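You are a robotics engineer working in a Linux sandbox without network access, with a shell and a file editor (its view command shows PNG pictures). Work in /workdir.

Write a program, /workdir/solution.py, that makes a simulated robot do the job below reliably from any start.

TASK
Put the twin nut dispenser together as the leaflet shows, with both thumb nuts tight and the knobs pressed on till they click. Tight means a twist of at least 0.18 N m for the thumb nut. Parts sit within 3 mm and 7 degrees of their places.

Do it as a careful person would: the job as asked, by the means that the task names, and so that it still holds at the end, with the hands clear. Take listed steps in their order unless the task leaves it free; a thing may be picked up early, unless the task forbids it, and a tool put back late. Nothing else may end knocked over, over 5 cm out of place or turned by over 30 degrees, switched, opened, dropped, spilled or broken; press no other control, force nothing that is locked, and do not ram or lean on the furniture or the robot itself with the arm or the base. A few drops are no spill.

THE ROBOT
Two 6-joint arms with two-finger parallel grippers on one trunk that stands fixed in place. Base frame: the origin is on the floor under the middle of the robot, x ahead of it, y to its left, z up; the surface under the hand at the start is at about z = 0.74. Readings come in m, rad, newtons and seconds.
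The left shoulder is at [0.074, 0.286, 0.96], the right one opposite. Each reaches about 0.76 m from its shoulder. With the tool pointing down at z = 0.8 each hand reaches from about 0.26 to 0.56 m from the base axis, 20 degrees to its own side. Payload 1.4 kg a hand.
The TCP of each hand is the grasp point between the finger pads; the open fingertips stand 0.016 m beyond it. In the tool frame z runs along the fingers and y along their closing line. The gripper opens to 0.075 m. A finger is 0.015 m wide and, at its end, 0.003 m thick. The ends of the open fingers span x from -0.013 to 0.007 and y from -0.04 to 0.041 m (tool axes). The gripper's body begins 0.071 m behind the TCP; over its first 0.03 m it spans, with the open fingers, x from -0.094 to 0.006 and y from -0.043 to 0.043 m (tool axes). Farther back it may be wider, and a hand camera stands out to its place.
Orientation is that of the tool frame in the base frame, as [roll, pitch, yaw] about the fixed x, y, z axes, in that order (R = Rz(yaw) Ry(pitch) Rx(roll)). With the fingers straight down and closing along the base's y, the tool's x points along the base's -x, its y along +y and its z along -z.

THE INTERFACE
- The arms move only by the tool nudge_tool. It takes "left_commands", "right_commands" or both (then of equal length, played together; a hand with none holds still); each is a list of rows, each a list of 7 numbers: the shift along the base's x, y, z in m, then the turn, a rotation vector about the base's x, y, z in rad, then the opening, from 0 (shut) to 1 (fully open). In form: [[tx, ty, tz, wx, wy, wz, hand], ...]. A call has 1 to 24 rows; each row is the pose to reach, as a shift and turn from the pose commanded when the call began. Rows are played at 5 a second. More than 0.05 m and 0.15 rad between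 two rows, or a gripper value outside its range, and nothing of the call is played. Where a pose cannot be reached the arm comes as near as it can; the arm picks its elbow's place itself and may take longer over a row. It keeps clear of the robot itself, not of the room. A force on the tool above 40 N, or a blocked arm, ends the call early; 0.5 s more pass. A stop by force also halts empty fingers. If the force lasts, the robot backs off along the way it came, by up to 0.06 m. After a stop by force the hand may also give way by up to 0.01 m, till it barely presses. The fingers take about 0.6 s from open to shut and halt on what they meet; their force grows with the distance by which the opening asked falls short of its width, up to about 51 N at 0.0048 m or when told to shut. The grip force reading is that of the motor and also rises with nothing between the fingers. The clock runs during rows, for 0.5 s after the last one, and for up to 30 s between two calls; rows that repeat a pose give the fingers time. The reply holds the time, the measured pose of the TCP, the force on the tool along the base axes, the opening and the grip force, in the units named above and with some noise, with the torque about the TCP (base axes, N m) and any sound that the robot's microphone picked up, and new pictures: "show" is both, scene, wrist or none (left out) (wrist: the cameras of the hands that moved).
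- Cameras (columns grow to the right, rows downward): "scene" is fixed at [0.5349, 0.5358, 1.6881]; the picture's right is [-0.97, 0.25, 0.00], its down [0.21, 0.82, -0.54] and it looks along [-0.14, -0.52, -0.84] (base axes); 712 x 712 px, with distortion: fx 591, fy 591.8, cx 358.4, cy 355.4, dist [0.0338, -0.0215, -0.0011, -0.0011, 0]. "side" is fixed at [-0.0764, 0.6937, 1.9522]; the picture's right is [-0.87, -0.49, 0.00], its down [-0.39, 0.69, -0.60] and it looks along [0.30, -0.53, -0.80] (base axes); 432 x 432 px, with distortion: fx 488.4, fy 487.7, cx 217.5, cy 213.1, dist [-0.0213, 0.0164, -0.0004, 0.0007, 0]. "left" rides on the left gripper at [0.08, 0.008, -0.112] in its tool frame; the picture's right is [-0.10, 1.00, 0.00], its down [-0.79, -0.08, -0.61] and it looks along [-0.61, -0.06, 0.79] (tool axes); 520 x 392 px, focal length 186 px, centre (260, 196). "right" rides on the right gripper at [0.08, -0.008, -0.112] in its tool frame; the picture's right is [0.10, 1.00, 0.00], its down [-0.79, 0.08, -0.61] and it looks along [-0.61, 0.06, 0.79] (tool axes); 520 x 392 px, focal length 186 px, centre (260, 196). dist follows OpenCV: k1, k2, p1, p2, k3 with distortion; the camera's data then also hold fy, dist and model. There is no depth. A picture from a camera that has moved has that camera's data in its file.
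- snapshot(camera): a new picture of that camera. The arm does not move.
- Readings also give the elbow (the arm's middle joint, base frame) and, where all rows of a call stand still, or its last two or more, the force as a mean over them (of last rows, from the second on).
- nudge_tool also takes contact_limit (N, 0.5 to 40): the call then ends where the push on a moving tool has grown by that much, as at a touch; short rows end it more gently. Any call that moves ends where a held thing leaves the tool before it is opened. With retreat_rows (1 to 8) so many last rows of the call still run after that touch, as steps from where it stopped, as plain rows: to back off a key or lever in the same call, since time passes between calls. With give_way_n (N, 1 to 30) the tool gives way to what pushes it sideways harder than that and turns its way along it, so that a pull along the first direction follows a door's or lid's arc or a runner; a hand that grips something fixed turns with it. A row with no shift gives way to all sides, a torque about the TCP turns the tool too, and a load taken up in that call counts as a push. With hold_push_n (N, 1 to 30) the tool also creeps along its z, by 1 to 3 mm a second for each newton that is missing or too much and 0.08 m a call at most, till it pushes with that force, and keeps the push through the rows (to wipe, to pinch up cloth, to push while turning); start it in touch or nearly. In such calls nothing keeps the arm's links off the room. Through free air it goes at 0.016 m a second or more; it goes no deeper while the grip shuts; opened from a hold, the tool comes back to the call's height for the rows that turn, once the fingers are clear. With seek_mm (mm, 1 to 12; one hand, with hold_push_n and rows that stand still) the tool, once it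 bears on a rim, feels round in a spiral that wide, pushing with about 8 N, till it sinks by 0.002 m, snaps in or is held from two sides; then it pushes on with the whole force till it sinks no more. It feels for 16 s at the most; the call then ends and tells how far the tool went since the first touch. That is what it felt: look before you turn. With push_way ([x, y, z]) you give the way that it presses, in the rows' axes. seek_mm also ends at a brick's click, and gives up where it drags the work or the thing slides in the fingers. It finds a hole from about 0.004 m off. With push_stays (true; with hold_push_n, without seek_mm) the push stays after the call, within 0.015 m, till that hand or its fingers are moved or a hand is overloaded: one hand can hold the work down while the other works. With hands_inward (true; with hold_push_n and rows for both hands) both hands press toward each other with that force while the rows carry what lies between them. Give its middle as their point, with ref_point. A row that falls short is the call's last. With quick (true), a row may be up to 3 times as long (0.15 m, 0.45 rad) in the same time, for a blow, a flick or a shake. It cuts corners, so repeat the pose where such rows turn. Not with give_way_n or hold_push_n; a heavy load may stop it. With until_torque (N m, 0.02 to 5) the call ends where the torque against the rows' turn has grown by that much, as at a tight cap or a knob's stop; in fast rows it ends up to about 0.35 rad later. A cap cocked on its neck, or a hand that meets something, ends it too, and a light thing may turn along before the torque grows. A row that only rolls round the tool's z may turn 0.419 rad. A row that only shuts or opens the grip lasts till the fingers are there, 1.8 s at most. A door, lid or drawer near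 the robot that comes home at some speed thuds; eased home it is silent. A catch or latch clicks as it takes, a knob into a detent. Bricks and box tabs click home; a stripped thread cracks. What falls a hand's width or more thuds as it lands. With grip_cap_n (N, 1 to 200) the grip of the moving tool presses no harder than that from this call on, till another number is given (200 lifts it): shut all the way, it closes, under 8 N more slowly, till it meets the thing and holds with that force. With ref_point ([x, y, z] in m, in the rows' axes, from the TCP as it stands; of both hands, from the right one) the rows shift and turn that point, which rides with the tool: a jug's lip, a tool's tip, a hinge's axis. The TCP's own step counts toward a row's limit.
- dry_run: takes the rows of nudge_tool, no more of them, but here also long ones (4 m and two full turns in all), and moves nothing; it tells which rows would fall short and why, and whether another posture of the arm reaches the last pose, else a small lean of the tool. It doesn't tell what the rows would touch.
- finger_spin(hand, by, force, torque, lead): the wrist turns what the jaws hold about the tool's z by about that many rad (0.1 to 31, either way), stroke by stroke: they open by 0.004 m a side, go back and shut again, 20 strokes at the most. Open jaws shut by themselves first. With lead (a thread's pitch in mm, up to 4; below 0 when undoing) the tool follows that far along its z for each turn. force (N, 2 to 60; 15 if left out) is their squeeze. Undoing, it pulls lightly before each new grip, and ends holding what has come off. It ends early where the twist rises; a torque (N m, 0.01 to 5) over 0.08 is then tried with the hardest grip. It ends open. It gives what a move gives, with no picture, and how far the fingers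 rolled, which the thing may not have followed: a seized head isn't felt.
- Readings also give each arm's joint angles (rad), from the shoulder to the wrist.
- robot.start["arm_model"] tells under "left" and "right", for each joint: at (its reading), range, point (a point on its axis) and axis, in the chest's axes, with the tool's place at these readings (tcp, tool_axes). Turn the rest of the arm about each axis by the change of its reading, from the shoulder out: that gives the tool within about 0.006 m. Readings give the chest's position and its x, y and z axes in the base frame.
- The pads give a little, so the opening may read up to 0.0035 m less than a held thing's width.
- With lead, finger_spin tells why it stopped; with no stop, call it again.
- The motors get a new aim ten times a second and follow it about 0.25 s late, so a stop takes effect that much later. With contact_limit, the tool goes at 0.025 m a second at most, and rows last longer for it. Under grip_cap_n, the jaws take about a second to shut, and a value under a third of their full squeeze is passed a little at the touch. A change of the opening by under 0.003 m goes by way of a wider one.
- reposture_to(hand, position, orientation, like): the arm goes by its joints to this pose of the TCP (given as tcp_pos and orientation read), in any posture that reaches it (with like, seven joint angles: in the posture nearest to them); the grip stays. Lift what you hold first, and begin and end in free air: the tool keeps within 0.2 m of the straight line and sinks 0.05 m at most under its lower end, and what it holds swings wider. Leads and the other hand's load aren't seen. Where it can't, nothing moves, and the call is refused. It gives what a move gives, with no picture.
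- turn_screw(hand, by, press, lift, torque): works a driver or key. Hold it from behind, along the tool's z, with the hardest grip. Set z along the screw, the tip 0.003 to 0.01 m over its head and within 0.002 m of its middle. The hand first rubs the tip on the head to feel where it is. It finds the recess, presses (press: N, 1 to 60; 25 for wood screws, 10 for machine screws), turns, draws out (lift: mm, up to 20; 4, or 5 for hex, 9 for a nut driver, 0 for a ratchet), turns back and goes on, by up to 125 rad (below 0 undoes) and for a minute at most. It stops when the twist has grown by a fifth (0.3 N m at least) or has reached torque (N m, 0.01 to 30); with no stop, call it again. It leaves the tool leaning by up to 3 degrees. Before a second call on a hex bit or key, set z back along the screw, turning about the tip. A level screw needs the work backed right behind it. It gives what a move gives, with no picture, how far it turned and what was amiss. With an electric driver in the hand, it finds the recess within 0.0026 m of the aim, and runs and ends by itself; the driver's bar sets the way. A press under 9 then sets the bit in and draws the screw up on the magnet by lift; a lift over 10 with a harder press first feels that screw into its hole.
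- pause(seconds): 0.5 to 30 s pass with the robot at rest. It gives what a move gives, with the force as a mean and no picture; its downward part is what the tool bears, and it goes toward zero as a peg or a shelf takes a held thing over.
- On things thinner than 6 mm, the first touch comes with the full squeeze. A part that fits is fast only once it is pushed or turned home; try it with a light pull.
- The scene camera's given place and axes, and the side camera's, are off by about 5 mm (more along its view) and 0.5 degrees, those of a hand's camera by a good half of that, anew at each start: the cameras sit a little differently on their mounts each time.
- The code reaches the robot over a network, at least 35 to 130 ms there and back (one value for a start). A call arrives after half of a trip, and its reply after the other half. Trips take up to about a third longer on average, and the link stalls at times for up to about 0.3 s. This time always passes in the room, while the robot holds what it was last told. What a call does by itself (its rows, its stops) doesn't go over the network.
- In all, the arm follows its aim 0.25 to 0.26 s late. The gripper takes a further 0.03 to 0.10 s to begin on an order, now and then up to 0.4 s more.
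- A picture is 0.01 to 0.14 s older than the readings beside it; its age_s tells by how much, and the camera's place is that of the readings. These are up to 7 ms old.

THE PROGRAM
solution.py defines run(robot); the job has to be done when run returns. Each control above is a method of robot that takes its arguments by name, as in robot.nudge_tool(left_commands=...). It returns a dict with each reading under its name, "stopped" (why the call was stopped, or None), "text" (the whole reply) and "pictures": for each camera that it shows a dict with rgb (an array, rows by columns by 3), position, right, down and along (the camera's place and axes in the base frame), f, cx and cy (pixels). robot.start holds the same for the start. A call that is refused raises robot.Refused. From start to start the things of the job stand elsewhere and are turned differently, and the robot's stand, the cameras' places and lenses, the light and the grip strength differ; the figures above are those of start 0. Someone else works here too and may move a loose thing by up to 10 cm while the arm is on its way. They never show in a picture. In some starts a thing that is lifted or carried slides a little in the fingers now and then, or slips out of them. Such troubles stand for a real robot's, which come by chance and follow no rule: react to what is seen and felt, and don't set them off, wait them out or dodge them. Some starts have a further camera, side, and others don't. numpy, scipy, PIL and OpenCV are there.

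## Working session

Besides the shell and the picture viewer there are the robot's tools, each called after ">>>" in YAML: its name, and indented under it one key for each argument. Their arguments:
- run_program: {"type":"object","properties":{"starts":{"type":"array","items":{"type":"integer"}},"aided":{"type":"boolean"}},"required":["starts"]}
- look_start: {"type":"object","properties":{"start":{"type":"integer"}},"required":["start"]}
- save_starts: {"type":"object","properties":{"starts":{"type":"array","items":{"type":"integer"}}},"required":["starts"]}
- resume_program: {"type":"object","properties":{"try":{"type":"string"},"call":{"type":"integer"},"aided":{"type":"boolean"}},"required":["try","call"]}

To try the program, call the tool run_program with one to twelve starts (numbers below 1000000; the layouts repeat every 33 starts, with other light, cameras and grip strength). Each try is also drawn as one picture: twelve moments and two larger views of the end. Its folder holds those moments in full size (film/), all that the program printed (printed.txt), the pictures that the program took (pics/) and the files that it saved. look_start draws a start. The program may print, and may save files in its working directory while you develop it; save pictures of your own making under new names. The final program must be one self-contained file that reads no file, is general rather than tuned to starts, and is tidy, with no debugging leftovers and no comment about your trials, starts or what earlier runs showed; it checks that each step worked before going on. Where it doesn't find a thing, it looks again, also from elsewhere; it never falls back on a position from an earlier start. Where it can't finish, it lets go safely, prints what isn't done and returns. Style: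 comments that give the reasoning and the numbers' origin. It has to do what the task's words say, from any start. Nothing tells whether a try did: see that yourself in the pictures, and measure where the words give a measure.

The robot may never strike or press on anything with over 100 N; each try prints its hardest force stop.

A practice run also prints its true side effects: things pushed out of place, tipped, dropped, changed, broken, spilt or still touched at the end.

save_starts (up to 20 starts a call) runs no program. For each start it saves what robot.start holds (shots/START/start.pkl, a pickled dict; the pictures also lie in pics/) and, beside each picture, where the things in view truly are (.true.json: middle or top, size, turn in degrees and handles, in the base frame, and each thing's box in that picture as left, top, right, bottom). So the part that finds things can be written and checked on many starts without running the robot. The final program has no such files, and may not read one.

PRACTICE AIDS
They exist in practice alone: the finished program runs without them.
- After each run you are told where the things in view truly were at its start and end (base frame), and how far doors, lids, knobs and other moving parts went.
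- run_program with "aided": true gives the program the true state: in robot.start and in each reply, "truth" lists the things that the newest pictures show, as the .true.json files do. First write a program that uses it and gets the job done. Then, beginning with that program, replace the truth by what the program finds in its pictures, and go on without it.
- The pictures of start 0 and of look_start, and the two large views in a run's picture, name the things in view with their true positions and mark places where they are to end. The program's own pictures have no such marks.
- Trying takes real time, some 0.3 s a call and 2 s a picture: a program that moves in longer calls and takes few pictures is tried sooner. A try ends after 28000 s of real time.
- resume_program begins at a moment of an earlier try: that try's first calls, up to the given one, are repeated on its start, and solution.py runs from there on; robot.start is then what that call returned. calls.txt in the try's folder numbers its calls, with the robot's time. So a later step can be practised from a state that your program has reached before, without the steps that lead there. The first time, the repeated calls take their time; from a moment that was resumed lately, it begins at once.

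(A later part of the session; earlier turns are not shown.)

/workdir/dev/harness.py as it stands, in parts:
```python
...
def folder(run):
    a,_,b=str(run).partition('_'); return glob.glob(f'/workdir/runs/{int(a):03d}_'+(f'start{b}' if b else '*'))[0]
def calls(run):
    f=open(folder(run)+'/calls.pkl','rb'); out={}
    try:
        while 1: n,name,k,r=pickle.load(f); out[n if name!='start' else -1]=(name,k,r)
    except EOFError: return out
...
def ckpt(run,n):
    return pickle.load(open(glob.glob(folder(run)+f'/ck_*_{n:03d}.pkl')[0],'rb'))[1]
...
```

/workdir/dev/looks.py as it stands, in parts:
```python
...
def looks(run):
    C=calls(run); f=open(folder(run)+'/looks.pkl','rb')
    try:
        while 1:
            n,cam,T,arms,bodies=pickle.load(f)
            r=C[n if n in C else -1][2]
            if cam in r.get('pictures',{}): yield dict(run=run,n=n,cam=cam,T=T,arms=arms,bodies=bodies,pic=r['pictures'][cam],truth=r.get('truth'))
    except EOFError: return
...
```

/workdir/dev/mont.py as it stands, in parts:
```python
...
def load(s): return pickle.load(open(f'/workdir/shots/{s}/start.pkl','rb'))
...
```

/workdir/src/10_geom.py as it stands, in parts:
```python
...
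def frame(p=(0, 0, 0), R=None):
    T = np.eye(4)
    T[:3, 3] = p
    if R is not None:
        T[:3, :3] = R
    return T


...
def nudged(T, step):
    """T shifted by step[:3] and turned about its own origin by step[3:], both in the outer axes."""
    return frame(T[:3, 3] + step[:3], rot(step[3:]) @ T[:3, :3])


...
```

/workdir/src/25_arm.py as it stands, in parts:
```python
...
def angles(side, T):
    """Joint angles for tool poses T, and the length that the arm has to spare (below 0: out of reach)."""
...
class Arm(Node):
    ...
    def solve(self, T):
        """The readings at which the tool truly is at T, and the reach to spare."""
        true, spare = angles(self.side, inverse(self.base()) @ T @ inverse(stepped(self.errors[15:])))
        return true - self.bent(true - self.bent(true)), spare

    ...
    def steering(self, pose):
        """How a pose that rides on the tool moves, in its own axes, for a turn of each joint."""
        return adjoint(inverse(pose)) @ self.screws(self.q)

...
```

```bash
cd /workdir && cat dev/summ.py dev/pv.py dev/rd.py dev/replay.py && grep -n -A75 "== knob" runs/026_start20/log.txt | cut -c1-170 | head -120
```

```text
import sys,re,glob
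for f in sorted(glob.glob(f'/workdir/runs/{int(sys.argv[1]):03d}_*/log.txt')):
    L=open(f).read().split('\n'); out=[]; cur=None
    for l in L+['== end call 0 t 0']:
        m=re.match(r'== (.*) call (\d+) t ([\d.]+)',l)
        if m:
            if cur: out.append('%s%s%s:%d%s'%(cur['n'],cur['p'],cur['d'],float(m[3])-cur['t'] if float(m[3]) else 0,cur['e']))
            cur=dict(n=m[1].split()[-1][:4],t=float(m[3]),p='',d='',e='')
        elif cur:
            m=re.search(r'(?:pick .*|sweep) (left|right) (?:tilt )?(-?\d+)',l)
            if m: cur['p']='.'+m[1][0]+m[2]
            for k,c in ('put down','>'),('RUB','r'),('enter False','X'),('press False','P'),('TROUBLE','!'),('LOST','L'):
                if k in l: cur['e']+=c
    print(f.split('/')[3],*out)
from harness import *
ims=[]; cols=int(sys.argv[1])
for a in sys.argv[2:]:
    run,ns=a.split(':')
    for n in ns.split(','):
        cam='scene' if n.endswith('s') else None; n=int(n.rstrip('s')); F=[]
        while not F: F=[f for f in sorted(glob.glob(folder(run)+'/v%03d_*.jpg'%n)) if ('scene' in f)==bool(cam) and 'side' not in f]; n+=1
        im=cv2.imread(F[0])[...,::-1]; ims.append(cv2.resize(im,(560,422) if not cam else (422,422),interpolation=cv2.INTER_AREA))
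grid(ims,cols)
from harness import *
C=calls(sys.argv[1])
for a in sys.argv[2:]:
    a,_,b=a.partition('-')
    for n in range(int(a),int(b or a)+1):
        name,k,r=C[n]; side=[s for s in('left','right') if s+'_commands' in k]
        if not side: print(n,name,k); continue
        s=side[0]; rows=np.array(k[s+'_commands']); T=frame(r[s+'_tcp_pos'],Rotation.from_euler('xyz',r[s+'_orientation']).as_matrix()); q,sp=angles(1 if s=='right' else -1,T)
        extra=[l for l in r['text'].split('\n') if ':' not in l[:28] and 'joints allow' not in l]
        print(n,s[0],len(rows),'cmd',(rows[-1,:3]*1e3).round(0),'p',r[s+'_tcp_pos'],'q',q.round(2),'F',r[s+'_wrist_force'],'w',r[s+'_width'],*[e[:200] for e in extra])
from ex import *
class Replay:
    Refused=Exception
    def __init__(s,run): s.C=calls(run); s.start=unpack(s.C[-1][2]); s.k=iter(sorted(k for k in s.C if k>=0))
    def __getattr__(s,name):
        def f(**k):
            n=next(s.k); assert s.C[n][0]==name,(n,name); return unpack(s.C[n][2])
        return f
if __name__=='__main__':
    run=sys.argv[1]; r=Replay(run); d='/tmp/rp_'+run; os.system(f'rm -rf {d}; mkdir {d}'); os.chdir(d); main(r,until=HOUSING)
    os.system(f'cp looks.pkl {folder(run)}/; diff log.txt {folder(run)}/log.txt | grep -v "==" | grep -c "^<"')
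167:== knob call 304 t 631.8 cpu 59
168-  pick knob right tilt 30 w 28.5 at [0.279 -0.068 0.749] trust 1.00
169-    306 look knob 0.89  
170-    309 look knob 0.85  
171-    width 28.8 in hand [-0.5 -0.0 1.2 -0.4 0.8 0.2]
172-    311 look knob 0.97 wheel 0.94 off [5.4 1.3 34.6 -0.8 -0.7 -1.3] 
173-    313 steer 1 from 2.9 [-0.1 0.6 17.4 -0.1 -0.1 -0.2]
174-    314 look knob 0.95 wheel 0.83 off [-0.8 0.1 17.0 -0.7 -0.3 0.1] 
175-    315 RUB from [3.2 -0.1 9.6 -0.5 -0.5 -0.4]
176-    316 enter True [6.0 -1.9 7.7 -0.9 -0.6 -1.0]
177-    317 RUB from [7.4 -2.3 6.6 -1.0 -0.7 -1.2]
178-    319 press False [7.9 -2.9 5.7 -1.2 -0.7 -1.2] [-4.0, -3.2, -0.7]
179-    320 look knob 0.95 wheel 0.84 off [0.7 -0.3 23.7 -1.4 -0.8 0.7] 
180-    322 steer 1 from 6.6 [-0.6 -0.5 16.4 -0.6 -0.0 -1.8]
181-    323 look knob 0.90 wheel 0.76 off [0.2 0.8 18.4 0.1 -0.4 -2.0] 
182-    326 steer 3 from 2.6 [0.4 -1.0 18.2 -0.5 -0.3 -2.1]
183-    327 enter True [6.1 -1.5 8.6 -0.5 -0.6 -2.6]
184-    329 RUB from [6.7 -2.4 6.8 -0.5 -1.0 -2.1]
185-    337 press False [8.2 -7.2 -11.6 -0.7 -0.8 -2.2] [-7.4, -1.4, 0.2]
186-    338 look knob 0.95 wheel 0.85 off [5.3 -5.6 26.2 -0.9 -0.3 -0.5] 
187-    341 steer 2 from 6.8 [1.0 1.1 16.6 1.0 0.2 0.6]
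188-    342 look knob 0.91 wheel 0.90 off [1.8 1.4 17.2 1.0 0.4 1.2] 
189-    344 steer 2 from 2.0 [0.0 1.1 17.9 0.9 -0.1 3.3]
190-    345 enter True [5.1 0.6 8.8 1.1 -0.4 2.9]
191-    346 RUB from [4.6 0.6 8.0 1.1 -0.4 3.0]
192-    348 press False [7.1 -0.7 6.2 0.7 -0.6 2.8] [-3.9, -3.9, 1.7]
193-    349 look knob 0.96 wheel 0.80 off [2.5 -1.9 24.6 1.6 -0.7 4.7] 
194-    352 steer 2 from 4.2 [0.6 0.9 18.6 0.7 0.7 -0.9]
195-    353 look knob 0.93 wheel 0.88 off [1.5 1.9 20.1 0.7 0.6 -0.6] 
196-    354 steer 1 from 4.2 [0.4 0.5 18.1 0.4 1.0 -0.8]
197-    355 look knob 0.97 wheel 0.88 off [0.4 0.3 18.7 0.6 0.7 0.3] 
198-    356 RUB from [6.2 0.5 9.7 0.7 0.5 0.0]
199-    357 enter True [6.7 -0.5 7.9 0.5 0.4 0.1]
200-    358 RUB from [8.1 -0.6 7.4 0.4 0.2 0.2]
201-    360 press False [9.7 -1.8 5.6 0.1 -0.0 0.4] [-3.1, -2.6, 0.4]
202-    361 look knob 0.93 wheel 0.84 off [6.9 -2.7 22.3 -0.4 -0.3 0.6] 
203-    364 steer 2 from 4.2 [-0.9 -1.8 15.8 -0.3 0.0 0.0]
204-    365 look knob 0.93 wheel 0.87 off [0.0 -1.1 17.6 -0.2 0.2 0.2] 
205-    367 steer 2 from 1.6 [0.3 -2.4 17.1 -0.6 0.5 -0.6]
206-    368 RUB from [4.5 -2.7 9.5 -0.5 0.3 -1.0]
207-    369 enter True [6.6 -4.2 7.9 -0.8 0.2 -1.3]
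208-    370 RUB from [7.6 -4.3 7.0 -0.8 0.0 -1.3]
209-    372 press False [9.0 -4.9 6.2 -0.9 -0.3 -1.2] [-3.5, -2.0, -0.1]
210-    373 look knob 0.93 wheel 0.92 off [4.5 -5.7 21.9 -0.7 -0.2 0.0] 
211-    375 steer 1 from 4.1 [-1.1 2.8 16.0 0.9 0.1 0.6]
212-    376 look knob 0.96 wheel 0.79 off [0.1 3.0 17.9 1.6 0.1 1.2] 
213-    377 steer 1 from 1.4 [-0.5 2.1 18.0 1.4 0.5 0.8]
214-    378 RUB from [2.8 3.6 10.1 1.9 -0.0 0.6]
215-    379 enter True [5.5 1.9 7.7 1.5 -0.3 0.2]
216-    380 RUB from [5.4 2.1 7.3 1.5 -0.3 0.2]
217-    382 press False [5.8 2.4 6.8 1.6 -0.5 0.4] [-4.3, -3.9, 1.3]
218-    383 look knob 0.90 wheel 0.77 off [0.7 1.6 23.2 1.3 -0.4 0.8] 
219-  TROUBLE 383 the knob does not go in
220-  put down [0.275 0.155 0.740]
221-    384 look knob 0.93  
222-    387 look knob 0.91  
223:== knob call 387 t 764.5 cpu 71
224-  pick knob right tilt 24 w 28.5 at [0.276 0.152 0.749] trust 0.79
225-    388 look knob 0.83  
226-    391 look knob 0.95  
227-    width 28.8 in hand [1.4 0.0 -1.4 0.4 1.5 -0.2]
228-    393 look knob 0.91 wheel 0.64 off [-2.3 6.7 28.4 -1.2 0.9 -1.5] 
229-    395 look knob 0.90 wheel 0.67 off [-1.2 1.9 19.5 0.1 0.4 -1.2] 
230-    396 steer 1 from 3.6 [0.4 0.7 17.5 -0.1 0.4 -2.2]
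231-    397 RUB from [4.0 0.0 11.2 0.2 -0.1 -2.5]
232-    398 enter True [6.5 -3.1 8.6 -0.4 -0.2 -3.1]
233-    399 RUB from [7.7 -3.5 7.9 -0.4 -0.2 -3.3]
234-    401 press False [9.0 -4.0 7.6 -0.3 -0.3 -3.4] [-4.2, -2.7, -0.5]
235-    402 look knob 0.88 wheel 0.83 off [8.6 -2.4 23.2 -0.4 0.6 -3.6] 
236-    405 steer 2 from 4.0 [0.1 -0.7 17.1 -0.2 0.6 -2.0]
237-    406 look knob 0.81 wheel 0.85 off [1.2 0.3 18.6 0.4 0.2 -2.9] 
238-    407 steer 1 from 2.6 [0.2 -0.7 18.0 0.1 0.5 -3.3]
239-    408 RUB from [5.1 -3.4 9.8 0.1 -0.1 -3.9]
240-    409 enter True [7.7 -6.3 7.1 -0.4 -0.3 -4.9]
241-    410 RUB from [8.5 -6.8 6.7 -0.4 -0.4 -4.9]
242-    412 press False [10.3 -7.4 6.5 -0.5 -0.6 -5.0] [-4.1, 0.0, -1.4]
243-    413 look knob 0.92 wheel 0.94 off [10.4 -9.2 23.2 -0.8 -0.5 -5.5] 
244-    415 steer 1 from 9.5 [-0.4 0.4 15.9 1.6 0.1 1.3]
245-    416 look knob 0.88 wheel 0.94 off [0.7 1.5 18.4 2.7 -0.5 0.3] 
246-    418 steer 2 from 1.9 [0.0 1.1 18.8 2.7 -0.1 0.1]
247-    419 enter True [9.1 -4.4 8.5 2.4 -0.4 -1.7]
248-    420 RUB from [9.3 -3.5 7.4 2.5 -0.5 -1.6]
249-    422 press False [10.7 -3.6 7.1 2.5 -0.7 -2.0] [-4.6, -4.3, 1.5]
250-    423 look knob 0.94 wheel 0.95 off [7.4 -3.6 21.9 2.1 -0.6 -2.1] 
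251-    425 look knob 0.91 wheel 0.96 off [0.7 0.0 19.4 0.5 -0.4 -0.1] 
252-    428 steer 3 from 2.8 [0.3 -0.0 18.2 0.7 0.3 -2.1]
253-    429 enter True [5.2 -2.3 8.6 0.9 -0.0 -3.2]
254-    432 RUB from [9.4 -6.0 4.9 0.4 -0.2 -5.3]
255-    434 press False [10.8 -6.4 4.6 0.3 -0.2 -5.9] [-4.5, -4.4, -1.3]
256-    435 look knob 0.88 wheel 0.89 off [9.4 -4.9 24.0 -0.7 0.4 -6.1] 
257-    437 steer 1 from 3.1 [1.3 -2.7 18.9 -0.4 -0.2 0.7]
258-    438 look knob 0.94 wheel 0.93 off [3.2 -1.5 20.8 0.6 -1.0 0.3] 
259-    439 steer 1 from 5.2 [0.4 -3.0 17.1 0.3 -0.2 -1.0]
260-    440 look knob 0.95 wheel 0.92 off [0.5 -3.2 17.9 0.4 -0.2 -1.1] 
261-    442 steer 2 from 1.5 [0.6 -2.2 18.6 0.7 0.4 -2.8]
262-    443 RUB from [3.5 -4.0 9.7 0.8 0.0 -3.3]
263-    444 enter True [6.6 -7.6 6.4 0.1 0.2 -4.6]
264-    445 RUB from [8.4 -8.5 6.0 0.2 0.0 -5.0]
265-    447 press False [10.1 -9.1 5.3 0.2 0.1 -5.5] [-4.8, -4.5, -1.2]
266-    448 look knob 0.81 wheel 0.94 off [8.8 -9.5 22.8 -0.2 0.8 -5.8] 
267-    451 steer 2 from 6.9 [-0.1 2.6 16.5 1.7 -0.2 0.5]
268-    452 look knob 0.83 wheel 0.93 off [1.2 2.8 18.4 2.4 -0.6 0.2] 
269-    453 steer 1 from 2.2 [-0.2 2.3 18.9 2.2 0.1 -0.5]
270-    454 RUB from [2.4 1.6 9.9 2.4 -0.1 -1.0]
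271-    455 enter True [4.7 -1.5 7.1 1.9 -0.1 -1.9]
272-    457 RUB from [6.6 -2.4 5.5 1.8 -0.4 -2.0]
273-    459 press False [7.4 -2.4 5.3 1.9 -0.5 -2.0] [-3.9, -2.0, 0.3]
274-    460 look knob 0.91 wheel 0.94 off [4.7 -3.1 23.0 1.9 -0.4 -1.7] 
275-  TROUBLE 460 the knob does not go in
276-  put down [0.275 0.170 0.740]
277-    461 look knob 0.98  
278-    464 look knob 0.97  
279:== knob call 464 t 887.4 cpu 83
280-  pick knob right tilt 36 w 28.5 at [0.276 0.174 0.749] trust 0.83
281-    465 look knob 0.90  
282-    468 look knob 0.92  
283-    width 28.8 in hand [2.0 0.0 1.3 0.1 1.2 -0.0]
284-    469 look knob 0.98 wheel 0.86 off [0.1 2.7 30.8 -1.3 -0.7 0.0] 
285-    471 steer 1 from 3.1 [0.3 1.1 18.5 -0.1 -0.3 -0.9]
286-    472 look knob 0.97 wheel 0.91 off [0.3 0.7 18.1 -0.6 -0.5 -0.6] 
```

View /workdir/runs/026_start20/film.png

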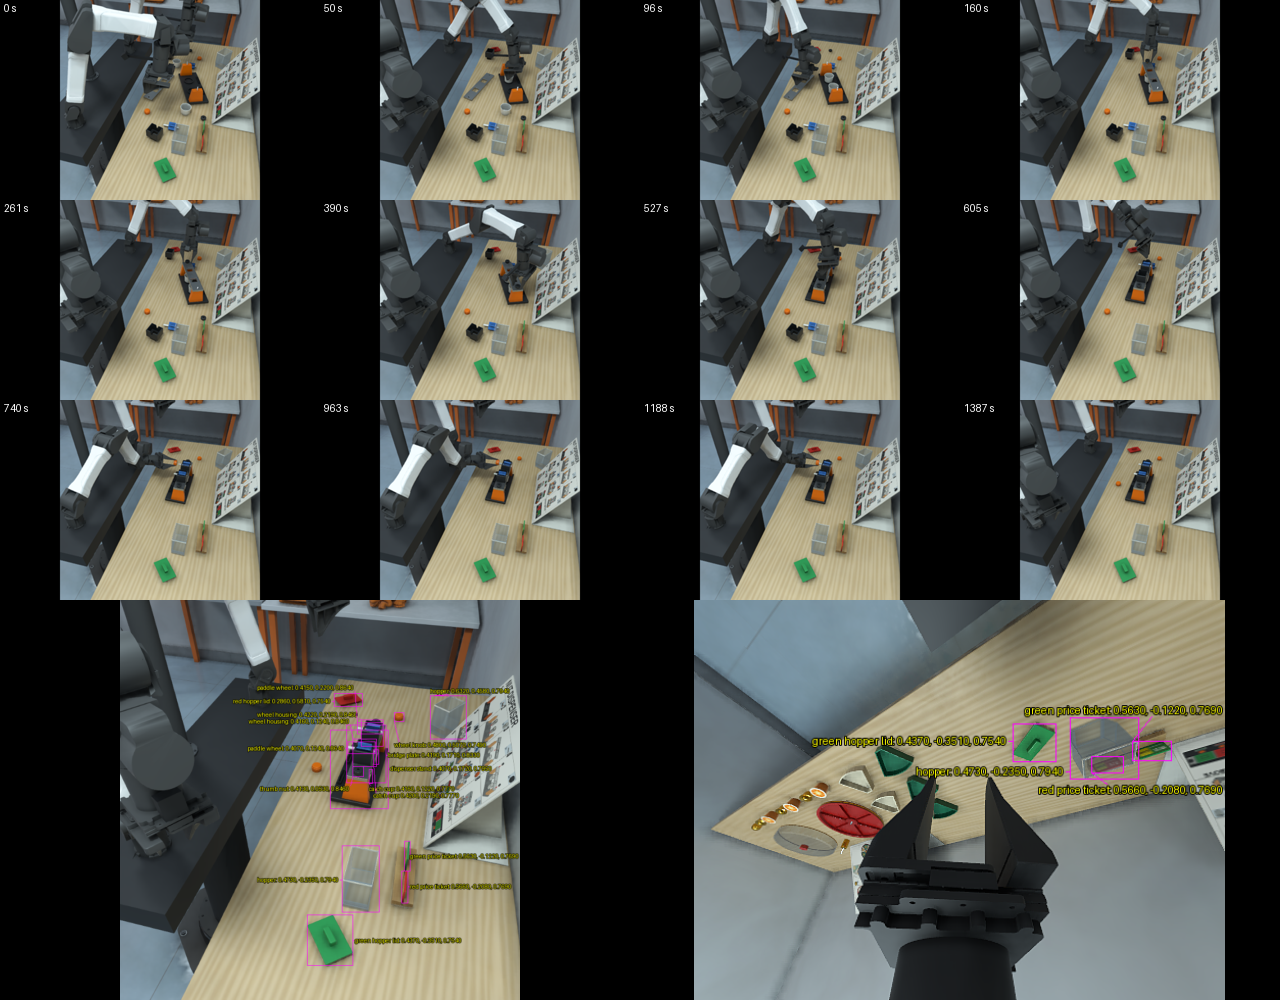

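```bash
cd /workdir/dev && cat > jd.py <<'EOF'
from harness import *
C=calls(sys.argv[1]); side=sys.argv[2]; S=1 if side=='right' else -1; a,b=map(int,sys.argv[3].split('-'))
def told(r): return frame(r[side+'_tcp_pos'],Rotation.from_euler('xyz',r[side+'_orientation']).as_matrix())
cmd=told(C[-1][2]); q0=None; c0=None
for n in range(1,b+1):
    name,k,r=C[n]
    if side+'_commands' in k:
        rows=np.array(k[side+'_commands']); cmd=nudged(cmd,rows[-1,:6]); c=angles(S,cmd)[0]; q=angles(S,told(r))[0]
        if n>=a: print(n,len(rows),'dc',((c-c0)*1e3).round(0),'dq',((q-q0)*1e3).round(0),'c-q',((c-q)*1e3).round(0),'F',r[side+'_wrist_force'], 'q',q.round(2) if n==a else '')
        q0,c0=q,c
EOF
python3 jd.py 026_20 right 311-345; python3 pv.py 3 026_20:314,320,323,338,342,349
```

```text
311 4 dc [ -0. 159.   0.   0.  -0.  -0.] dq [  1. 143. -12.   6.   9.  -5.] c-q [-1. 18.  1. -8.  8. -8.] F [-1.7, -2.5, 1.6] q [ 1.38  0.99  1.59 -0.71  2.47 -1.66]
312 3 dc [-42. -22.   4.  41. -59.  -6.] dq [-39.  -2.   2.  25. -38.  -2.] c-q [ -4.  -3.   2.   7. -14. -12.] F [-0.5, 0.2, -0.4] q 
313 1 dc [  5.   3.  -2. -43.  -5.  -4.] dq [  1.   1.   1. -15.  -8. -10.] c-q [ -1.  -0.  -1. -21. -10.  -6.] F [-0.4, -0.9, 0.4] q 
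315 4 dc [-26.   6. -23.  -5. -20. -14.] dq [-15.  -1.  -8.  -8. -20. -12.] c-q [-11.   6. -15. -17.  -9.  -8.] F [-1.3, -1.4, 0.9] q 
316 13 dc [-12.  -7.   6.   8.  21.   4.] dq [ -3.  -1.  -2. -11.   3.  -2.] c-q [-20.   0.  -7.   2.   8.  -2.] F [-2.5, -1.7, -0.2] q 
317 3 dc [ -3.  -1.  -9. -10. -10.  -8.] dq [-2. -0. -2. -4. -1. -3.] c-q [-21.  -0. -14.  -4.  -2.  -7.] F [-2.8, -1.4, 0.3] q 
318 13 dc [-2. -0.  4. -5. 13.  2.] dq [-1.  0. -2.  2.  3.  0.] c-q [-22.  -1.  -7. -11.   9.  -5.] F [-3.7, -0.1, -0.3] q 
319 3 dc [ -1.   0.  -9.   3. -11.  -5.] dq [-0. -0. -0.  0. -0. -0.] c-q [-23.  -0. -16.  -8.  -2. -10.] F [-4.0, -3.2, -0.7] q 
320 4 dc [ 69. -27.  50.  24.  47.  38.] dq [39.  1. 20.  3. 31. 14.] c-q [  7. -28.  14.  13.  14.  14.] F [0.9, 2.7, -2.2] q 
321 1 dc [-27.  -8.  12.   5. -61.  16.] dq [-12.  -2.  13.   1. -29.  19.] c-q [ -9. -35.  14.  17. -17.  12.] F [1.4, 3.6, -2.0] q 
322 2 dc [ -4.  26. -13. -74.  17.  -9.] dq [ -6.   1.   1. -38.  -2.   3.] c-q [ -7.  -9.  -1. -19.   2.  -1.] F [-1.0, -0.1, -0.1] q 
324 1 dc [ 7.  1.  1. 16. 22.  3.] dq [ 0. -0. -1.  1.  4.  3.] c-q [-0. -8.  1. -3. 19. -0.] F [0.4, 0.4, -0.6] q 
325 1 dc [ 0. -0. -1.  1.  5.  3.] dq [ 1. -0.  0.  2. 15.  0.] c-q [-1. -8.  0. -4.  9.  2.] F [-0.9, -0.6, -0.6] q 
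326 1 dc [  1.  -0.   0.   2. -28. -13.] dq [-1. -0. -0. -2. -8. -1.] c-q [  1.  -8.   1.  -0. -11. -10.] F [0.1, 0.7, -0.6] q 
327 4 dc [-31.   6. -25. -23. -23. -11.] dq [-19.   2. -16.  -8. -20. -15.] c-q [-11.  -4.  -9. -15. -14.  -6.] F [-2.4, -1.5, 0.2] q 
328 3 dc [-13.  -5.  -7.  11.  10.  -4.] dq [-2. -1.  1. -1. -2. -6.] c-q [-22.  -8. -17.  -4.  -2.  -5.] F [-3.6, -1.4, 0.8] q 
329 3 dc [-2. -1.  1. -1. -2. -6.] dq [-1. -0.  1. -2. -2. -8.] c-q [-23.  -9. -17.  -3.  -2.  -3.] F [-3.3, -1.1, -1.0] q 
330 13 dc [-1. -1.  8. -3. 13. -2.] dq [-18.  -2.  -2.   2.   0.  -1.] c-q [-6. -8. -7. -8. 11. -4.] F [-1.6, -0.4, -0.6] q 
331 3 dc [-18.  -1.  -9.   3. -15.  -7.] dq [ -7.   0.   0.  -5. -16.  -6.] c-q [-17.  -9. -16.  -0.  12.  -5.] F [-1.5, -0.9, -1.3] q 
332 3 dc [ -7.   0.  -0.  -5. -16.  -6.] dq [-3. -1. -5.  2. -6.  0.] c-q [-21.  -8. -12.  -7.   2. -11.] F [-3.0, -1.4, -0.6] q 
333 3 dc [-3. -1. -5.  2. -6.  0.] dq [-1. -1.  1. -1. -3. -1.] c-q [-23.  -8. -17.  -4.  -1. -10.] F [-3.2, -2.2, -0.2] q 
334 3 dc [-11.  -1.  -0.  -3.   6.  -1.] dq [-4. -0. -0. -1. -5. -1.] c-q [-30.  -9. -17.  -6.  10. -10.] F [-4.1, -2.0, -0.6] q 
335 3 dc [-4. -0. -0. -1. -5. -1.] dq [-1. -1.  1. -1. -3. -0.] c-q [-33.  -9. -18.  -6.   8. -11.] F [-4.6, -1.6, -0.5] q 
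336 3 dc [-11.  -1.  -0.  -3.   6.  -0.] dq [-1.  0.  0. -1. -1. -5.] c-q [-43. -10. -19.  -8.  15.  -6.] F [-6.2, -0.6, -0.2] q 
337 3 dc [-11.  -0.  -1.  -3.   8.  -5.] dq [-2.  0. -0.  0.  0. -2.] c-q [-52. -10. -20. -11.  23.  -9.] F [-7.4, -1.4, 0.2] q 
338 6 dc [132. -44.  78.  31.  58.  55.] dq [ 78. -24.  49.  11.  67.  39.] c-q [  2. -30.   9.   8.  14.   8.] F [1.6, 3.6, -2.2] q 
339 1 dc [-26.  60. -41.  15. -56.  -8.] dq [-24.   9. -17.   1. -34.  -0.] c-q [  0.  20. -15.  23.  -8.   1.] F [-1.3, -3.4, 1.7] q 
340 2 dc [  0. -26.  14.  26. -20.  -0.] dq [  1.  -2.   0.  24. -19.  -1.] c-q [-0. -4. -1. 24. -9.  1.] F [0.4, -0.1, 0.4] q 
341 1 dc [ 1. -2.  0. 10. 12. -1.] dq [-0.  1. -1.  7.  1. -0.] c-q [ 0. -7.  0. 27.  2.  0.] F [0.5, 1.6, -1.1] q 
343 1 dc [ -0.   1.  -1.  10.  16. -21.] dq [  1.  -1.   1.  18.   9. -11.] c-q [-1. -5. -2. 18.  9. -9.] F [0.0, -0.3, -0.7] q 
344 1 dc [  1.  -1.   1. -16. -24. -13.] dq [  0.   0.  -0.  -1.  -4. -11.] c-q [ -0.  -6.  -1.   3. -10. -11.] F [-0.1, 1.1, 0.0] q 
345 4 dc [-27.   7. -27.  -3. -21. -11.] dq [-18.  -1. -12.  -3. -22. -15.] c-q [ -8.   2. -16.   3.  -9.  -8.] F [-1.1, -1.5, 0.8] q 
```

View /workdir/v/a.png

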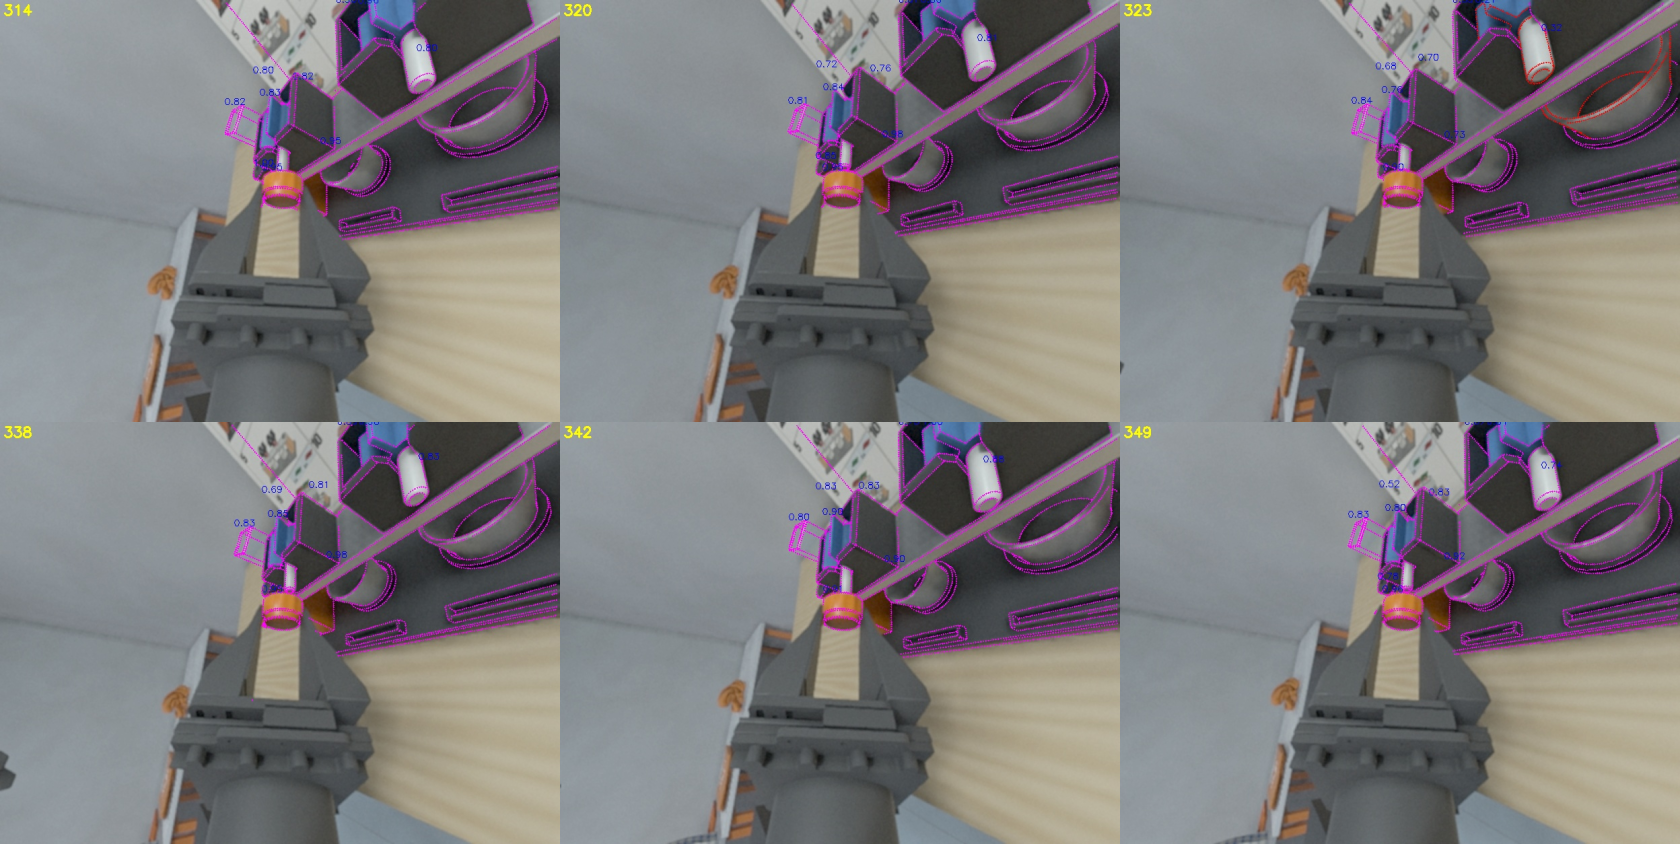

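```bash
cd /workdir/dev && cat > /tmp/a.py <<'EOF'
from ex import *
d=ckpt('026_20',304); w=d['world']; arm=w.arms['right']
L=[]; f_=open(folder('026_20')+'/looks.pkl','rb')
try:
    while 1: L.append(pickle.load(f_))
except EOFError: pass
l=[x for x in L if x[0]==323][0]
_,arm.q,arm.width,arm.errors=l[3][1]
K=[b for b in l[4] if b[2]][0][1]
print(K)
J=arm.steering(K); s=np.linalg.solve(J,np.eye(6)[2]); print('stroke for -10mm',-s*10); print(J*1)
for dq in ([-19,2,-16,-8,-20,-15],[-15,-1,-8,-8,-20,-12]): print(J@np.array(dq))
print([ (b[0],b[1][:3,3]) for b in l[4] if 'wheel' in b[0]])
EOF
python3 - < /tmp/a.py
```

```text
[[ 0.009  0.033 -0.999  0.373]
 [ 0.438  0.899  0.034  0.223]
 [ 0.899 -0.438 -0.006  0.864]
 [ 0.     0.     0.     1.   ]]
stroke for -10mm [-20.115   6.39  -11.237  -2.57  -18.819 -10.363]
[[ 0.119 -0.545 -0.403 -0.168 -0.021 -0.05 ]
 [ 0.254  0.157 -0.064  0.021 -0.183  0.   ]
 [ 0.533  0.015  0.044  0.01  -0.061 -0.   ]
 [ 0.898  0.079  0.079  0.079 -0.994  0.004]
 [-0.439  0.181  0.181  0.181  0.093  0.554]
 [ 0.009  0.98   0.98   0.98   0.063 -0.833]]
[  5.612   0.003  -9.661   1.004  -5.81  -10.497]
[ 4.349  0.04  -7.219  5.005 -5.    -8.059]
[('paddle wheel', array([0.423, 0.22 , 0.864])), ('paddle wheel', array([0.416, 0.124, 0.864]))]
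```

```bash
cd /workdir/dev && python3 summ.py 26; sed -n '/== thumb nut/,$p' ../runs/026_start3/log.txt | cut -c1-200 | head -70
```

```text
026_start13 cup.r30:25 cup.l48:32 plat.l24:20 nut.l18:44rXrX scre.l6:139 nut.r48:32r scre.r30:181 hous.l18:32r hous.r42:59rXrX whee.r42:27r whee.l18:9! whee.l24:26 knob.r30:69rrPrP knob.l30:58rrP hopp.l36:54rXrX hopp.r60:31 lid.l36:30 lid.r54:32 tick.r48:57rXrXr tick.r42:0
026_start15 cup.l36:27> cup.l18:23 cup.l48:29 plat.l18:22 nut.l18:28r scre.l12:154 nut.r36:83rXrXrXrXrXrX!> nut.l30:66rXrXrX scre.l36:183 hous.l42:33rX hous.r60:40rX whee.l24:32r whee.l54:25 knob.r24:63rPrrP knob.r24:37r hopp.l48:30 hopp.r72:89rXrXrXrXrXrX!> hopp.l36:30 lid.l36:43rXrX lid.r12:8! lid.r6:14> lid.l36:36rr tick.r48:32r tick.l42:30 tick.r48:0
026_start17 cup.r30:25 cup.l42:28 plat.l36:21 nut.r24:53rXrXr scre.r30:162 nut.l36:98rXrXrXrXrrrX!> nut.l30:23r scre.l42:183 turn:3! turn:11 hous.l30:28r hous.r42:31 whee.l30:26 whee.r42:27 knob.r24:103rPrPrPrPrPrP!> knob.r30:57rXrrPr knob.l48:127rrPrrPrrPrrPrrPrX!> knob.l24:98rrPrPrPrPrP hopp.l36:29 hopp.r60:47rX lid.l42:48rXrX lid.r54:33r tick.r42:94r tick.r42:185rrXrXrX!rXr tick.r48:0r
026_start20 cup.l12:26 cup.l18:4! cup.l12:3! cup.l24:21 plat.l12:10! plat.l6:24 nut.l18:25 scre.l0:139 nut.l36:25 scre.l12:157 turn:33 hous.l12:40rX hous.l42:38rX whee.l42:28 whee.l6:4! whee.l12:22 knob.r30:132rrPrPrPrrPrrPrrP!> knob.r24:122rrPrrPrPrPrrPrrP!> knob.r36:126PrrPrPrPrrPrrP!> knob.r42:118rrPrPrrPrrPrrPrrP!> knob.r30:120rrPrrPrXrrPrrPrrP!> knob.r48:0rrPrrPrrPrrPrPrrP!>
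026_start23 cup.r12:29 cup.r18:26r plat.r6:12! plat.r6:12! plat.r6:33 nut.r12:85rXrrrXrX! nut.l24:119rXrXrXr scre.l6:146 nut.l12:21> nut.r30:12L! nut.l6:93>L nut.l18:108> nut.r24:12L! nut:51! nut:0! nut:0! nut:0! nut:0!
026_start24 cup.r18:26 cup.l18:65rXrXrXr plat.r30:31r nut.l24:39rXr scre.l12:141 nut.r42:63rXrXrXr scre.r12:139 hous.l30:31 hous.r36:32r whee.l30:45rXr whee.r42:28 knob.l24:63rrP knob.r36:116rPrPrrPrrPr hopp.r30:42r hopp.l36:30r lid.r42:51rXrX lid.l42:26 tick.r42:35r tick.r42:0r
026_start3 cup.r18:46rXrX cup.l24:29 plat.r24:35r nut.r18:24 scre.r12:163 nut.r42:81rXrXrXrXrXr scre.l18:39! scre.l18:10! scre.l18:10! scre.l18:11! scre.l18:8! scre.l18:0!
026_start4 cup.l30:31r cup.r36:32r plat.l30:28 nut.r24:52rXrXr scre.r30:191 nut.l30:65rXrXrXr scre.l48:183 hous.l30:19! hous.l36:8! hous.l42:15! hous.l48:9! hous.l30:19! hous.l36:0!
026_start5 cup.l18:50rXrXr cup.r18:52rXrX plat.r30:26 nut.r18:60rXrXrXrX scre.r6:135 nut.r48:24 scre.l12:149 hous.r24:31r hous.l30:28 whee.r24:31 whee.l30:27 knob.l24:120rPrPrrPrrPrrPrrP!> knob.l24:26 knob.r24:62rPrP hopp.r42:30r hopp.l36:34r lid.l42:26rL lid.r42:53rXrX tick.r42:43rXr tick.r42:0rXr
026_start7 cup.r12:33r cup.r18:57rXrXrX plat.r6:28r nut.r12:25 scre.r0:132 nut.r6:7! nut.r0:5! nut.r6:5! nut.r0:5! nut.r6:5! nut.r0:0!
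== thumb nut call 68 t 138.1 cpu 26
  pick thumb nut right tilt 18 w 24.6 at [0.292 0.010 0.748] trust 0.90
    69 look nut 0.97  
    72 steer 2 from 4.8 [0.2 -0.2 0.6 -0.2 -0.2 0.1]
    74 look nut 1.00  
    width 23.7 in hand [1.1 -0.2 -0.5 0.4 1.8 -0.2]
    75 look nut 0.99 stand 0.96 off [3.2 -1.0 23.0 -0.9 -0.5 -0.7] 
    77 steer 1 from 3.6 [1.0 1.7 12.1 0.3 -0.2 0.3]
    78 look nut 1.00 stand 0.99 off [1.4 2.5 12.3 0.7 -0.3 0.3] 
    79 steer 1 from 2.8 [0.4 1.0 11.5 0.3 0.1 -1.0]
    80 enter True [0.9 -0.7 -0.3 -0.9 0.3 -1.1]
    81 look nut 0.98 stand 0.99 off [0.1 -0.1 0.2 -1.2 -0.1 -0.2] 
    83 look nut 1.00 off [0.4 0.0 0.2 0.8 0.1 -0.1] 
== screw call 83 t 162.8 cpu 30
  sweep right 12 195.0
    84 look nut 1.00  
    153 look stand 0.99  e-t(abs) [-1.7 12.5 1.6]
    twists 0.07 | 0.08 | 0.11 | 0.06 | 0.04 | 0.05 | 0.03 | 0.09 | 0.09 | 0.09 | 0.05 0.05 0.06 0.08 0.08 | 0.06 0.26 | 0.11 0.64 | 0.53
    nut [118.2 0.4 98.0] 
== thumb nut call 153 t 326.2 cpu 31
  pick thumb nut right tilt 42 w 24.6 at [0.601 -0.060 0.748] trust 1.00
    154 look nut 0.86  e-t(abs) [-1.6 13.6 -0.2]
    157 steer 2 from 6.0 [-0.2 -1.6 -0.6 0.2 0.8 -0.1]
    159 look nut 0.99  e-t [-0.5 0.0 0.3] tilt 0
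    width 23.1 in hand [0.5 0.2 -0.6 -0.2 0.4 0.2]
    160 look nut 0.86 stand -1.00 off [-4.9 -1.5 32.2 -0.3 0.8 1.8] e-t [1.2 -3.1 0.1] tilt 2
    163 steer 2 from 3.7 [0.0 2.1 12.5 0.7 0.2 -0.0]
    164 look nut 1.00 stand -1.00 off [0.1 2.4 13.5 0.9 0.1 -0.2] e-t [0.9 -3.1 1.5] tilt 3
    165 steer 1 from 3.6 [-0.2 1.7 12.3 0.6 0.5 -0.7]
    166 RUB from [-0.3 0.7 6.5 0.0 0.4 -0.6]
    167 enter False [-0.3 0.4 6.3 -0.0 0.4 -0.6]
    168 look nut 1.00 stand -1.00 off [0.4 -1.0 14.8 -0.8 0.3 -0.7] e-t [1.0 -3.5 1.7] tilt 1
    170 look nut 1.00 stand -1.00 off [0.8 -1.8 11.4 -0.6 -0.4 0.2] e-t [2.6 -5.1 0.3] tilt 2
    175 steer 5 from 2.4 [-0.2 0.2 10.5 -0.1 0.2 -0.1]
    176 RUB from [-0.6 -0.8 5.8 -0.6 0.2 -0.1]
    177 enter False [-0.9 -1.3 5.7 -0.8 0.2 -0.1]
    178 look nut 1.00 stand -1.00 off [-0.4 -2.3 22.0 -0.7 0.4 -0.3] e-t [2.2 -4.1 2.0] tilt 2
    180 steer 1 from 4.0 [-0.9 1.9 11.0 0.2 0.4 -0.7]
    181 look nut 1.00 stand -1.00 off [0.2 2.6 11.5 0.8 0.2 -0.4] e-t [1.8 -4.0 2.5] tilt 3
    182 RUB from [0.3 2.8 6.6 0.6 0.2 -0.4]
    183 enter False [1.1 2.7 6.2 0.5 0.3 -0.5]
    184 look nut 0.97 stand -1.00 off [0.1 2.9 17.7 0.1 0.8 -0.8] e-t [2.5 -4.7 1.7] tilt 3
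    186 look nut 0.95 stand -1.00 off [1.4 1.4 12.8 0.3 -0.3 -0.1] e-t [2.1 -6.2 0.8] tilt 3
    189 steer 3 from 3.2 [-0.4 0.1 11.0 -0.3 0.9 0.2]
    190 RUB from [-0.4 0.2 6.0 -0.6 0.9 0.2]
    191 enter False [-0.8 -0.2 5.5 -0.6 0.9 0.4]
    192 look nut 1.00 stand -1.00 off [-1.8 1.1 17.7 0.3 0.6 0.8] e-t [2.0 -4.3 1.7] tilt 2
    195 steer 2 from 2.2 [-0.1 -0.3 12.0 0.3 0.3 -0.8]
    196 look nut 1.00 stand -1.00 off [1.0 -0.1 12.6 0.1 0.3 -0.6] e-t [1.9 -4.6 1.5] tilt 2
    199 steer 3 from 2.9 [-0.1 -1.9 11.5 -0.4 1.9 -2.3]
    200 RUB from [0.5 -2.5 6.7 -1.0 1.9 -2.5]
    201 enter False [0.6 -2.8 6.3 -1.0 1.9 -2.5]
    202 look nut 0.99 stand -1.00 off [-0.6 -3.4 17.2 -1.4 2.3 -2.7] e-t [2.7 -4.9 2.1] tilt 2
    204 steer 1 from 4.5 [0.8 2.3 9.8 0.4 0.4 -0.4]
    205 look nut 1.00 stand -1.00 off [1.8 2.9 10.7 0.9 0.1 -0.1] e-t [1.8 -4.8 2.7] tilt 3
    207 steer 2 from 2.1 [0.3 2.6 10.1 0.9 0.9 -0.1]
    208 RUB from [0.8 4.0 5.8 0.6 0.7 0.0]
    209 enter True [0.1 3.5 2.1 0.3 0.7 0.2]
    210 look nut 0.99 stand -1.00 off [-0.6 4.7 2.9 1.7 0.3 -0.1] e-t [1.9 -4.9 0.9] tilt 4
    212 look nut 0.47 off [0.1 -0.2 0.9 0.0 0.0 0.1] e-t [6.4 -11.8 4.9] tilt 28
== screw call 212 t 407.8 cpu 38
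  sweep left 18 165.0
    214 look nut 0.63  e-t [3.8 -5.7 3.0] tilt 28
  HEARD 223 thud
  TROUBLE 226 the fingers missed the thumb nut
    twists 0.01 | 0.09 |
== screw call 228 t 447.5 cpu 38
  sweep left 18 150.0
    229 look nut 0.00  
  TROUBLE 233 the fingers missed the thumb nut
```

```bash
cd /workdir/dev && tail -32 ../runs/026_start7/log.txt | cut -c1-200; echo ------; sed -n '/== housing/,$p' ../runs/026_start4/log.txt | cut -c1-220 | head -50; head -30 ../runs/026_start20/log.txt | cut -c1-200
```

```text
  pick thumb nut right tilt 6 w 24.6 at [0.209 -0.421 0.748] trust 0.84
    152 look nut 0.00  
  TROUBLE 152 something has been moved
== thumb nut call 152 t 323.4 cpu 36
  pick thumb nut right tilt 0 w 24.6 at [0.209 -0.421 0.748] trust 0.83
    154 look nut 0.24  
  TROUBLE 154 something has been moved
== thumb nut call 154 t 329.0 cpu 37
  pick thumb nut right tilt 6 w 24.6 at [0.209 -0.421 0.748] trust 0.86
    156 look nut 0.00  
  TROUBLE 156 something has been moved
== thumb nut call 156 t 334.4 cpu 39
  pick thumb nut right tilt 0 w 24.6 at [0.209 -0.421 0.748] trust 0.82
    158 look nut 0.28  
  TROUBLE 158 something has been moved
FAILED something has been moved
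  end dispenser stand [0.0 -11.6 55.0] yaw 0 tilt 0
  end bridge plate [1.0 -0.6 93.0] yaw 0 tilt 0
  end catch cup [49.0 0.4 37.0] yaw 96 tilt 0
  end wheel housing [-106.0 -207.6 31.0] yaw 179 tilt 0
  end paddle wheel [-343.0 -4.6 18.0] yaw 35 tilt 90
  end hopper [-331.0 112.4 54.0] yaw 40 tilt 0
  end red hopper lid [-379.0 -174.6 14.0] yaw 27 tilt 0
  end red price ticket [274.0 78.4 29.0] yaw 5 tilt 0
  end catch cup [-48.0 -1.6 37.0] yaw 153 tilt 0
  end wheel housing [302.0 -183.6 31.0] yaw -101 tilt 0
  end paddle wheel [183.0 -34.6 18.0] yaw 5 tilt 90
  end hopper [464.0 -105.6 54.0] yaw -67 tilt 0
  end green hopper lid [402.0 66.4 14.0] yaw 63 tilt 0
  end green price ticket [188.0 70.4 29.0] yaw 5 tilt 0
  end thumb nut [-118.0 0.4 106.0] yaw -141 tilt 0
  end wheel knob [-219.0 -221.6 9.0] yaw -103 tilt 0
------
== housing call 306 t 612.6 cpu 36
  pick housing left tilt 30 w 58.0 at [0.394 0.298 0.771] trust 0.98
    307 look housing 1.00  e-t(abs) [-1.3 3.2 0.4]
    309 steer 1 from 9.4 [-0.7 0.9 -0.3 -0.8 -0.3 0.3]
    311 look housing 0.99  e-t [1.3 -1.1 0.9] tilt 0
    width 57.5 in hand [3.3 -0.7 -0.2 0.7 0.8 -0.3]
  STOP 312 stopped in row 8 (left hand): the held thing left the tool; the commanded pose is now the measured one
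  TROUBLE 313 stopped in row 8 (left hand): the held thing left the tool; the commanded pose is now the measured one
    316 regain
== housing call 316 t 631.9 cpu 38
  pick housing left tilt 36 w 58.0 at [0.543 0.263 0.772] trust 0.94
    318 look housing 0.29  e-t(abs) [-15.0 -7.3 7.6]
  TROUBLE 318 something has been moved
== housing call 318 t 640.1 cpu 40
  pick housing left tilt 42 w 58.0 at [0.549 0.273 0.772] trust 0.40
    323 look housing 0.30  e-t(abs) [-5.9 6.4 7.6]
  TROUBLE 323 something has been moved
== housing call 323 t 655.5 cpu 44
  pick housing left tilt 48 w 58.0 at [0.544 0.272 0.772] trust 0.59
    325 look housing 0.31  e-t(abs) [-13.2 5.7 7.7]
  TROUBLE 325 something has been moved
== housing call 325 t 664.7 cpu 46
  pick housing left tilt 30 w 58.0 at [0.541 0.259 0.772] trust 0.56
    332 look housing 0.33  e-t(abs) [-15.4 -10.6 7.7]
  TROUBLE 332 something has been moved
== housing call 332 t 684.2 cpu 51
  pick housing left tilt 36 w 58.0 at [0.543 0.272 0.772] trust 0.56
    334 look housing 0.39  e-t(abs) [-12.4 3.9 7.7]
  TROUBLE 334 something has been moved
FAILED something has been moved
  end dispenser stand [0.0 -11.6 55.0] yaw 0 tilt 0
  end bridge plate [1.4 -0.0 93.0] yaw -180 tilt 0
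  end catch cup [-48.6 1.8 37.0] yaw -90 tilt 0
  end wheel housing [-188.5 -92.2 24.0] yaw -60 tilt 90
  end paddle wheel [-249.7 -188.4 18.0] yaw 5 tilt 90
  end hopper [-359.4 -119.1 54.0] yaw 30 tilt 0
  end red hopper lid [-362.6 -340.5 14.0] yaw -114 tilt 0
  end red price ticket [243.8 173.6 29.0] yaw 13 tilt 0
  end catch cup [47.1 0.6 37.0] yaw -55 tilt 0
  end wheel housing [409.9 324.1 31.0] yaw -91 tilt 0
  end paddle wheel [344.3 58.5 18.0] yaw -5 tilt 90
  end hopper [341.5 197.4 54.0] yaw 23 tilt 0
  end green hopper lid [465.4 194.5 14.0] yaw -2 tilt 0
  end green price ticket [159.2 154.5 29.0] yaw 13 tilt 0
  end thumb nut [-117.7 -0.5 106.0] yaw 57 tilt 0
  end wheel knob [-232.0 -24.0 9.0] yaw -99 tilt 0
survey stan:97 leaf:69 plat:87 lid:99 lid:97 hous:91 hous:93 whee:93 whee:85 hopp:84 hopp:90 rack:74 cup:89 cup:90 knob:97 knob:98 nut:100 nut:97 table [ 0.215  0.795 -0.5    0.75 ]
== cup call 7 t 26.5 cpu 13
  pick cup left tilt 12 w 54.0 at [0.344 0.386 0.761] trust 0.90
    9 look cup 0.89  e-t(abs) [2.4 1.6 -0.1]
    12 look cup 0.93  e-t [0.6 -1.6 0.8] tilt 0
    width 51.5 in hand [-0.5 0.1 -2.0 -0.2 0.2 0.1]
    13 look cup 0.94 stand 0.94 off [-0.7 -0.4 24.5 -0.5 0.0 -0.8] e-t [0.3 0.1 -0.7] tilt 0
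    15 steer 1 from 5.5 [-0.4 2.3 11.3 0.5 -0.1 -0.5]
    16 look cup 0.92 stand 0.96 off [-0.2 2.6 11.6 0.5 -0.1 -0.4] e-t [0.3 -0.4 -0.7] tilt 1
    17 enter True [-0.7 -1.5 2.6 -0.7 -0.1 -0.4]
    18 look cup 0.85 stand 0.95 off [-0.1 0.3 -1.4 -0.2 -0.0 -0.2] e-t [-0.8 -1.0 -1.6] tilt 0
    20 look cup 0.97 off [-0.5 -0.6 0.7 0.5 -0.2 0.2] e-t [0.2 -0.3 0.5] tilt 0
== cup call 20 t 53.2 cpu 17
  pick cup left tilt 18 w 54.0 at [0.467 -0.021 0.761] trust 0.83
    21 look cup 0.00  
  TROUBLE 21 something has been moved
== cup call 21 t 57.5 cpu 18
  pick cup left tilt 12 w 54.0 at [0.407 -0.044 0.761] trust 0.76
    22 look cup 0.83  e-t(abs) [0.8 0.2 -0.2]
  TROUBLE 22 the cup lies otherwise than it seemed
== cup call 22 t 60.8 cpu 20
  pick cup left tilt 24 w 54.0 at [0.380 -0.054 0.761] trust 0.80
    23 look cup 0.68  e-t(abs) [1.0 0.0 -0.2]
    26 look cup 0.80  e-t [0.9 1.6 -0.2] tilt 0
    width 52.6 in hand [2.5 -0.0 -0.8 0.3 0.2 0.1]
    27 look cup 0.89 stand 0.98 off [-3.0 1.1 25.4 -0.5 0.5 0.5] e-t [-0.2 -0.5 -0.8] tilt 1
    29 steer 1 from 3.5 [-1.6 1.4 10.2 0.0 -0.2 0.9]
    30 look cup 0.96 stand 0.94 off [-0.7 1.7 10.5 0.1 -0.2 0.9] e-t [-0.0 0.0 -0.7] tilt 0
    31 enter True [-1.0 -1.2 3.4 -0.7 -0.3 1.0]
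    32 look cup 0.93 stand 0.91 off [-1.1 2.3 -0.6 0.5 -0.0 0.2] e-t [-1.1 -0.2 -0.8] tilt 0
```

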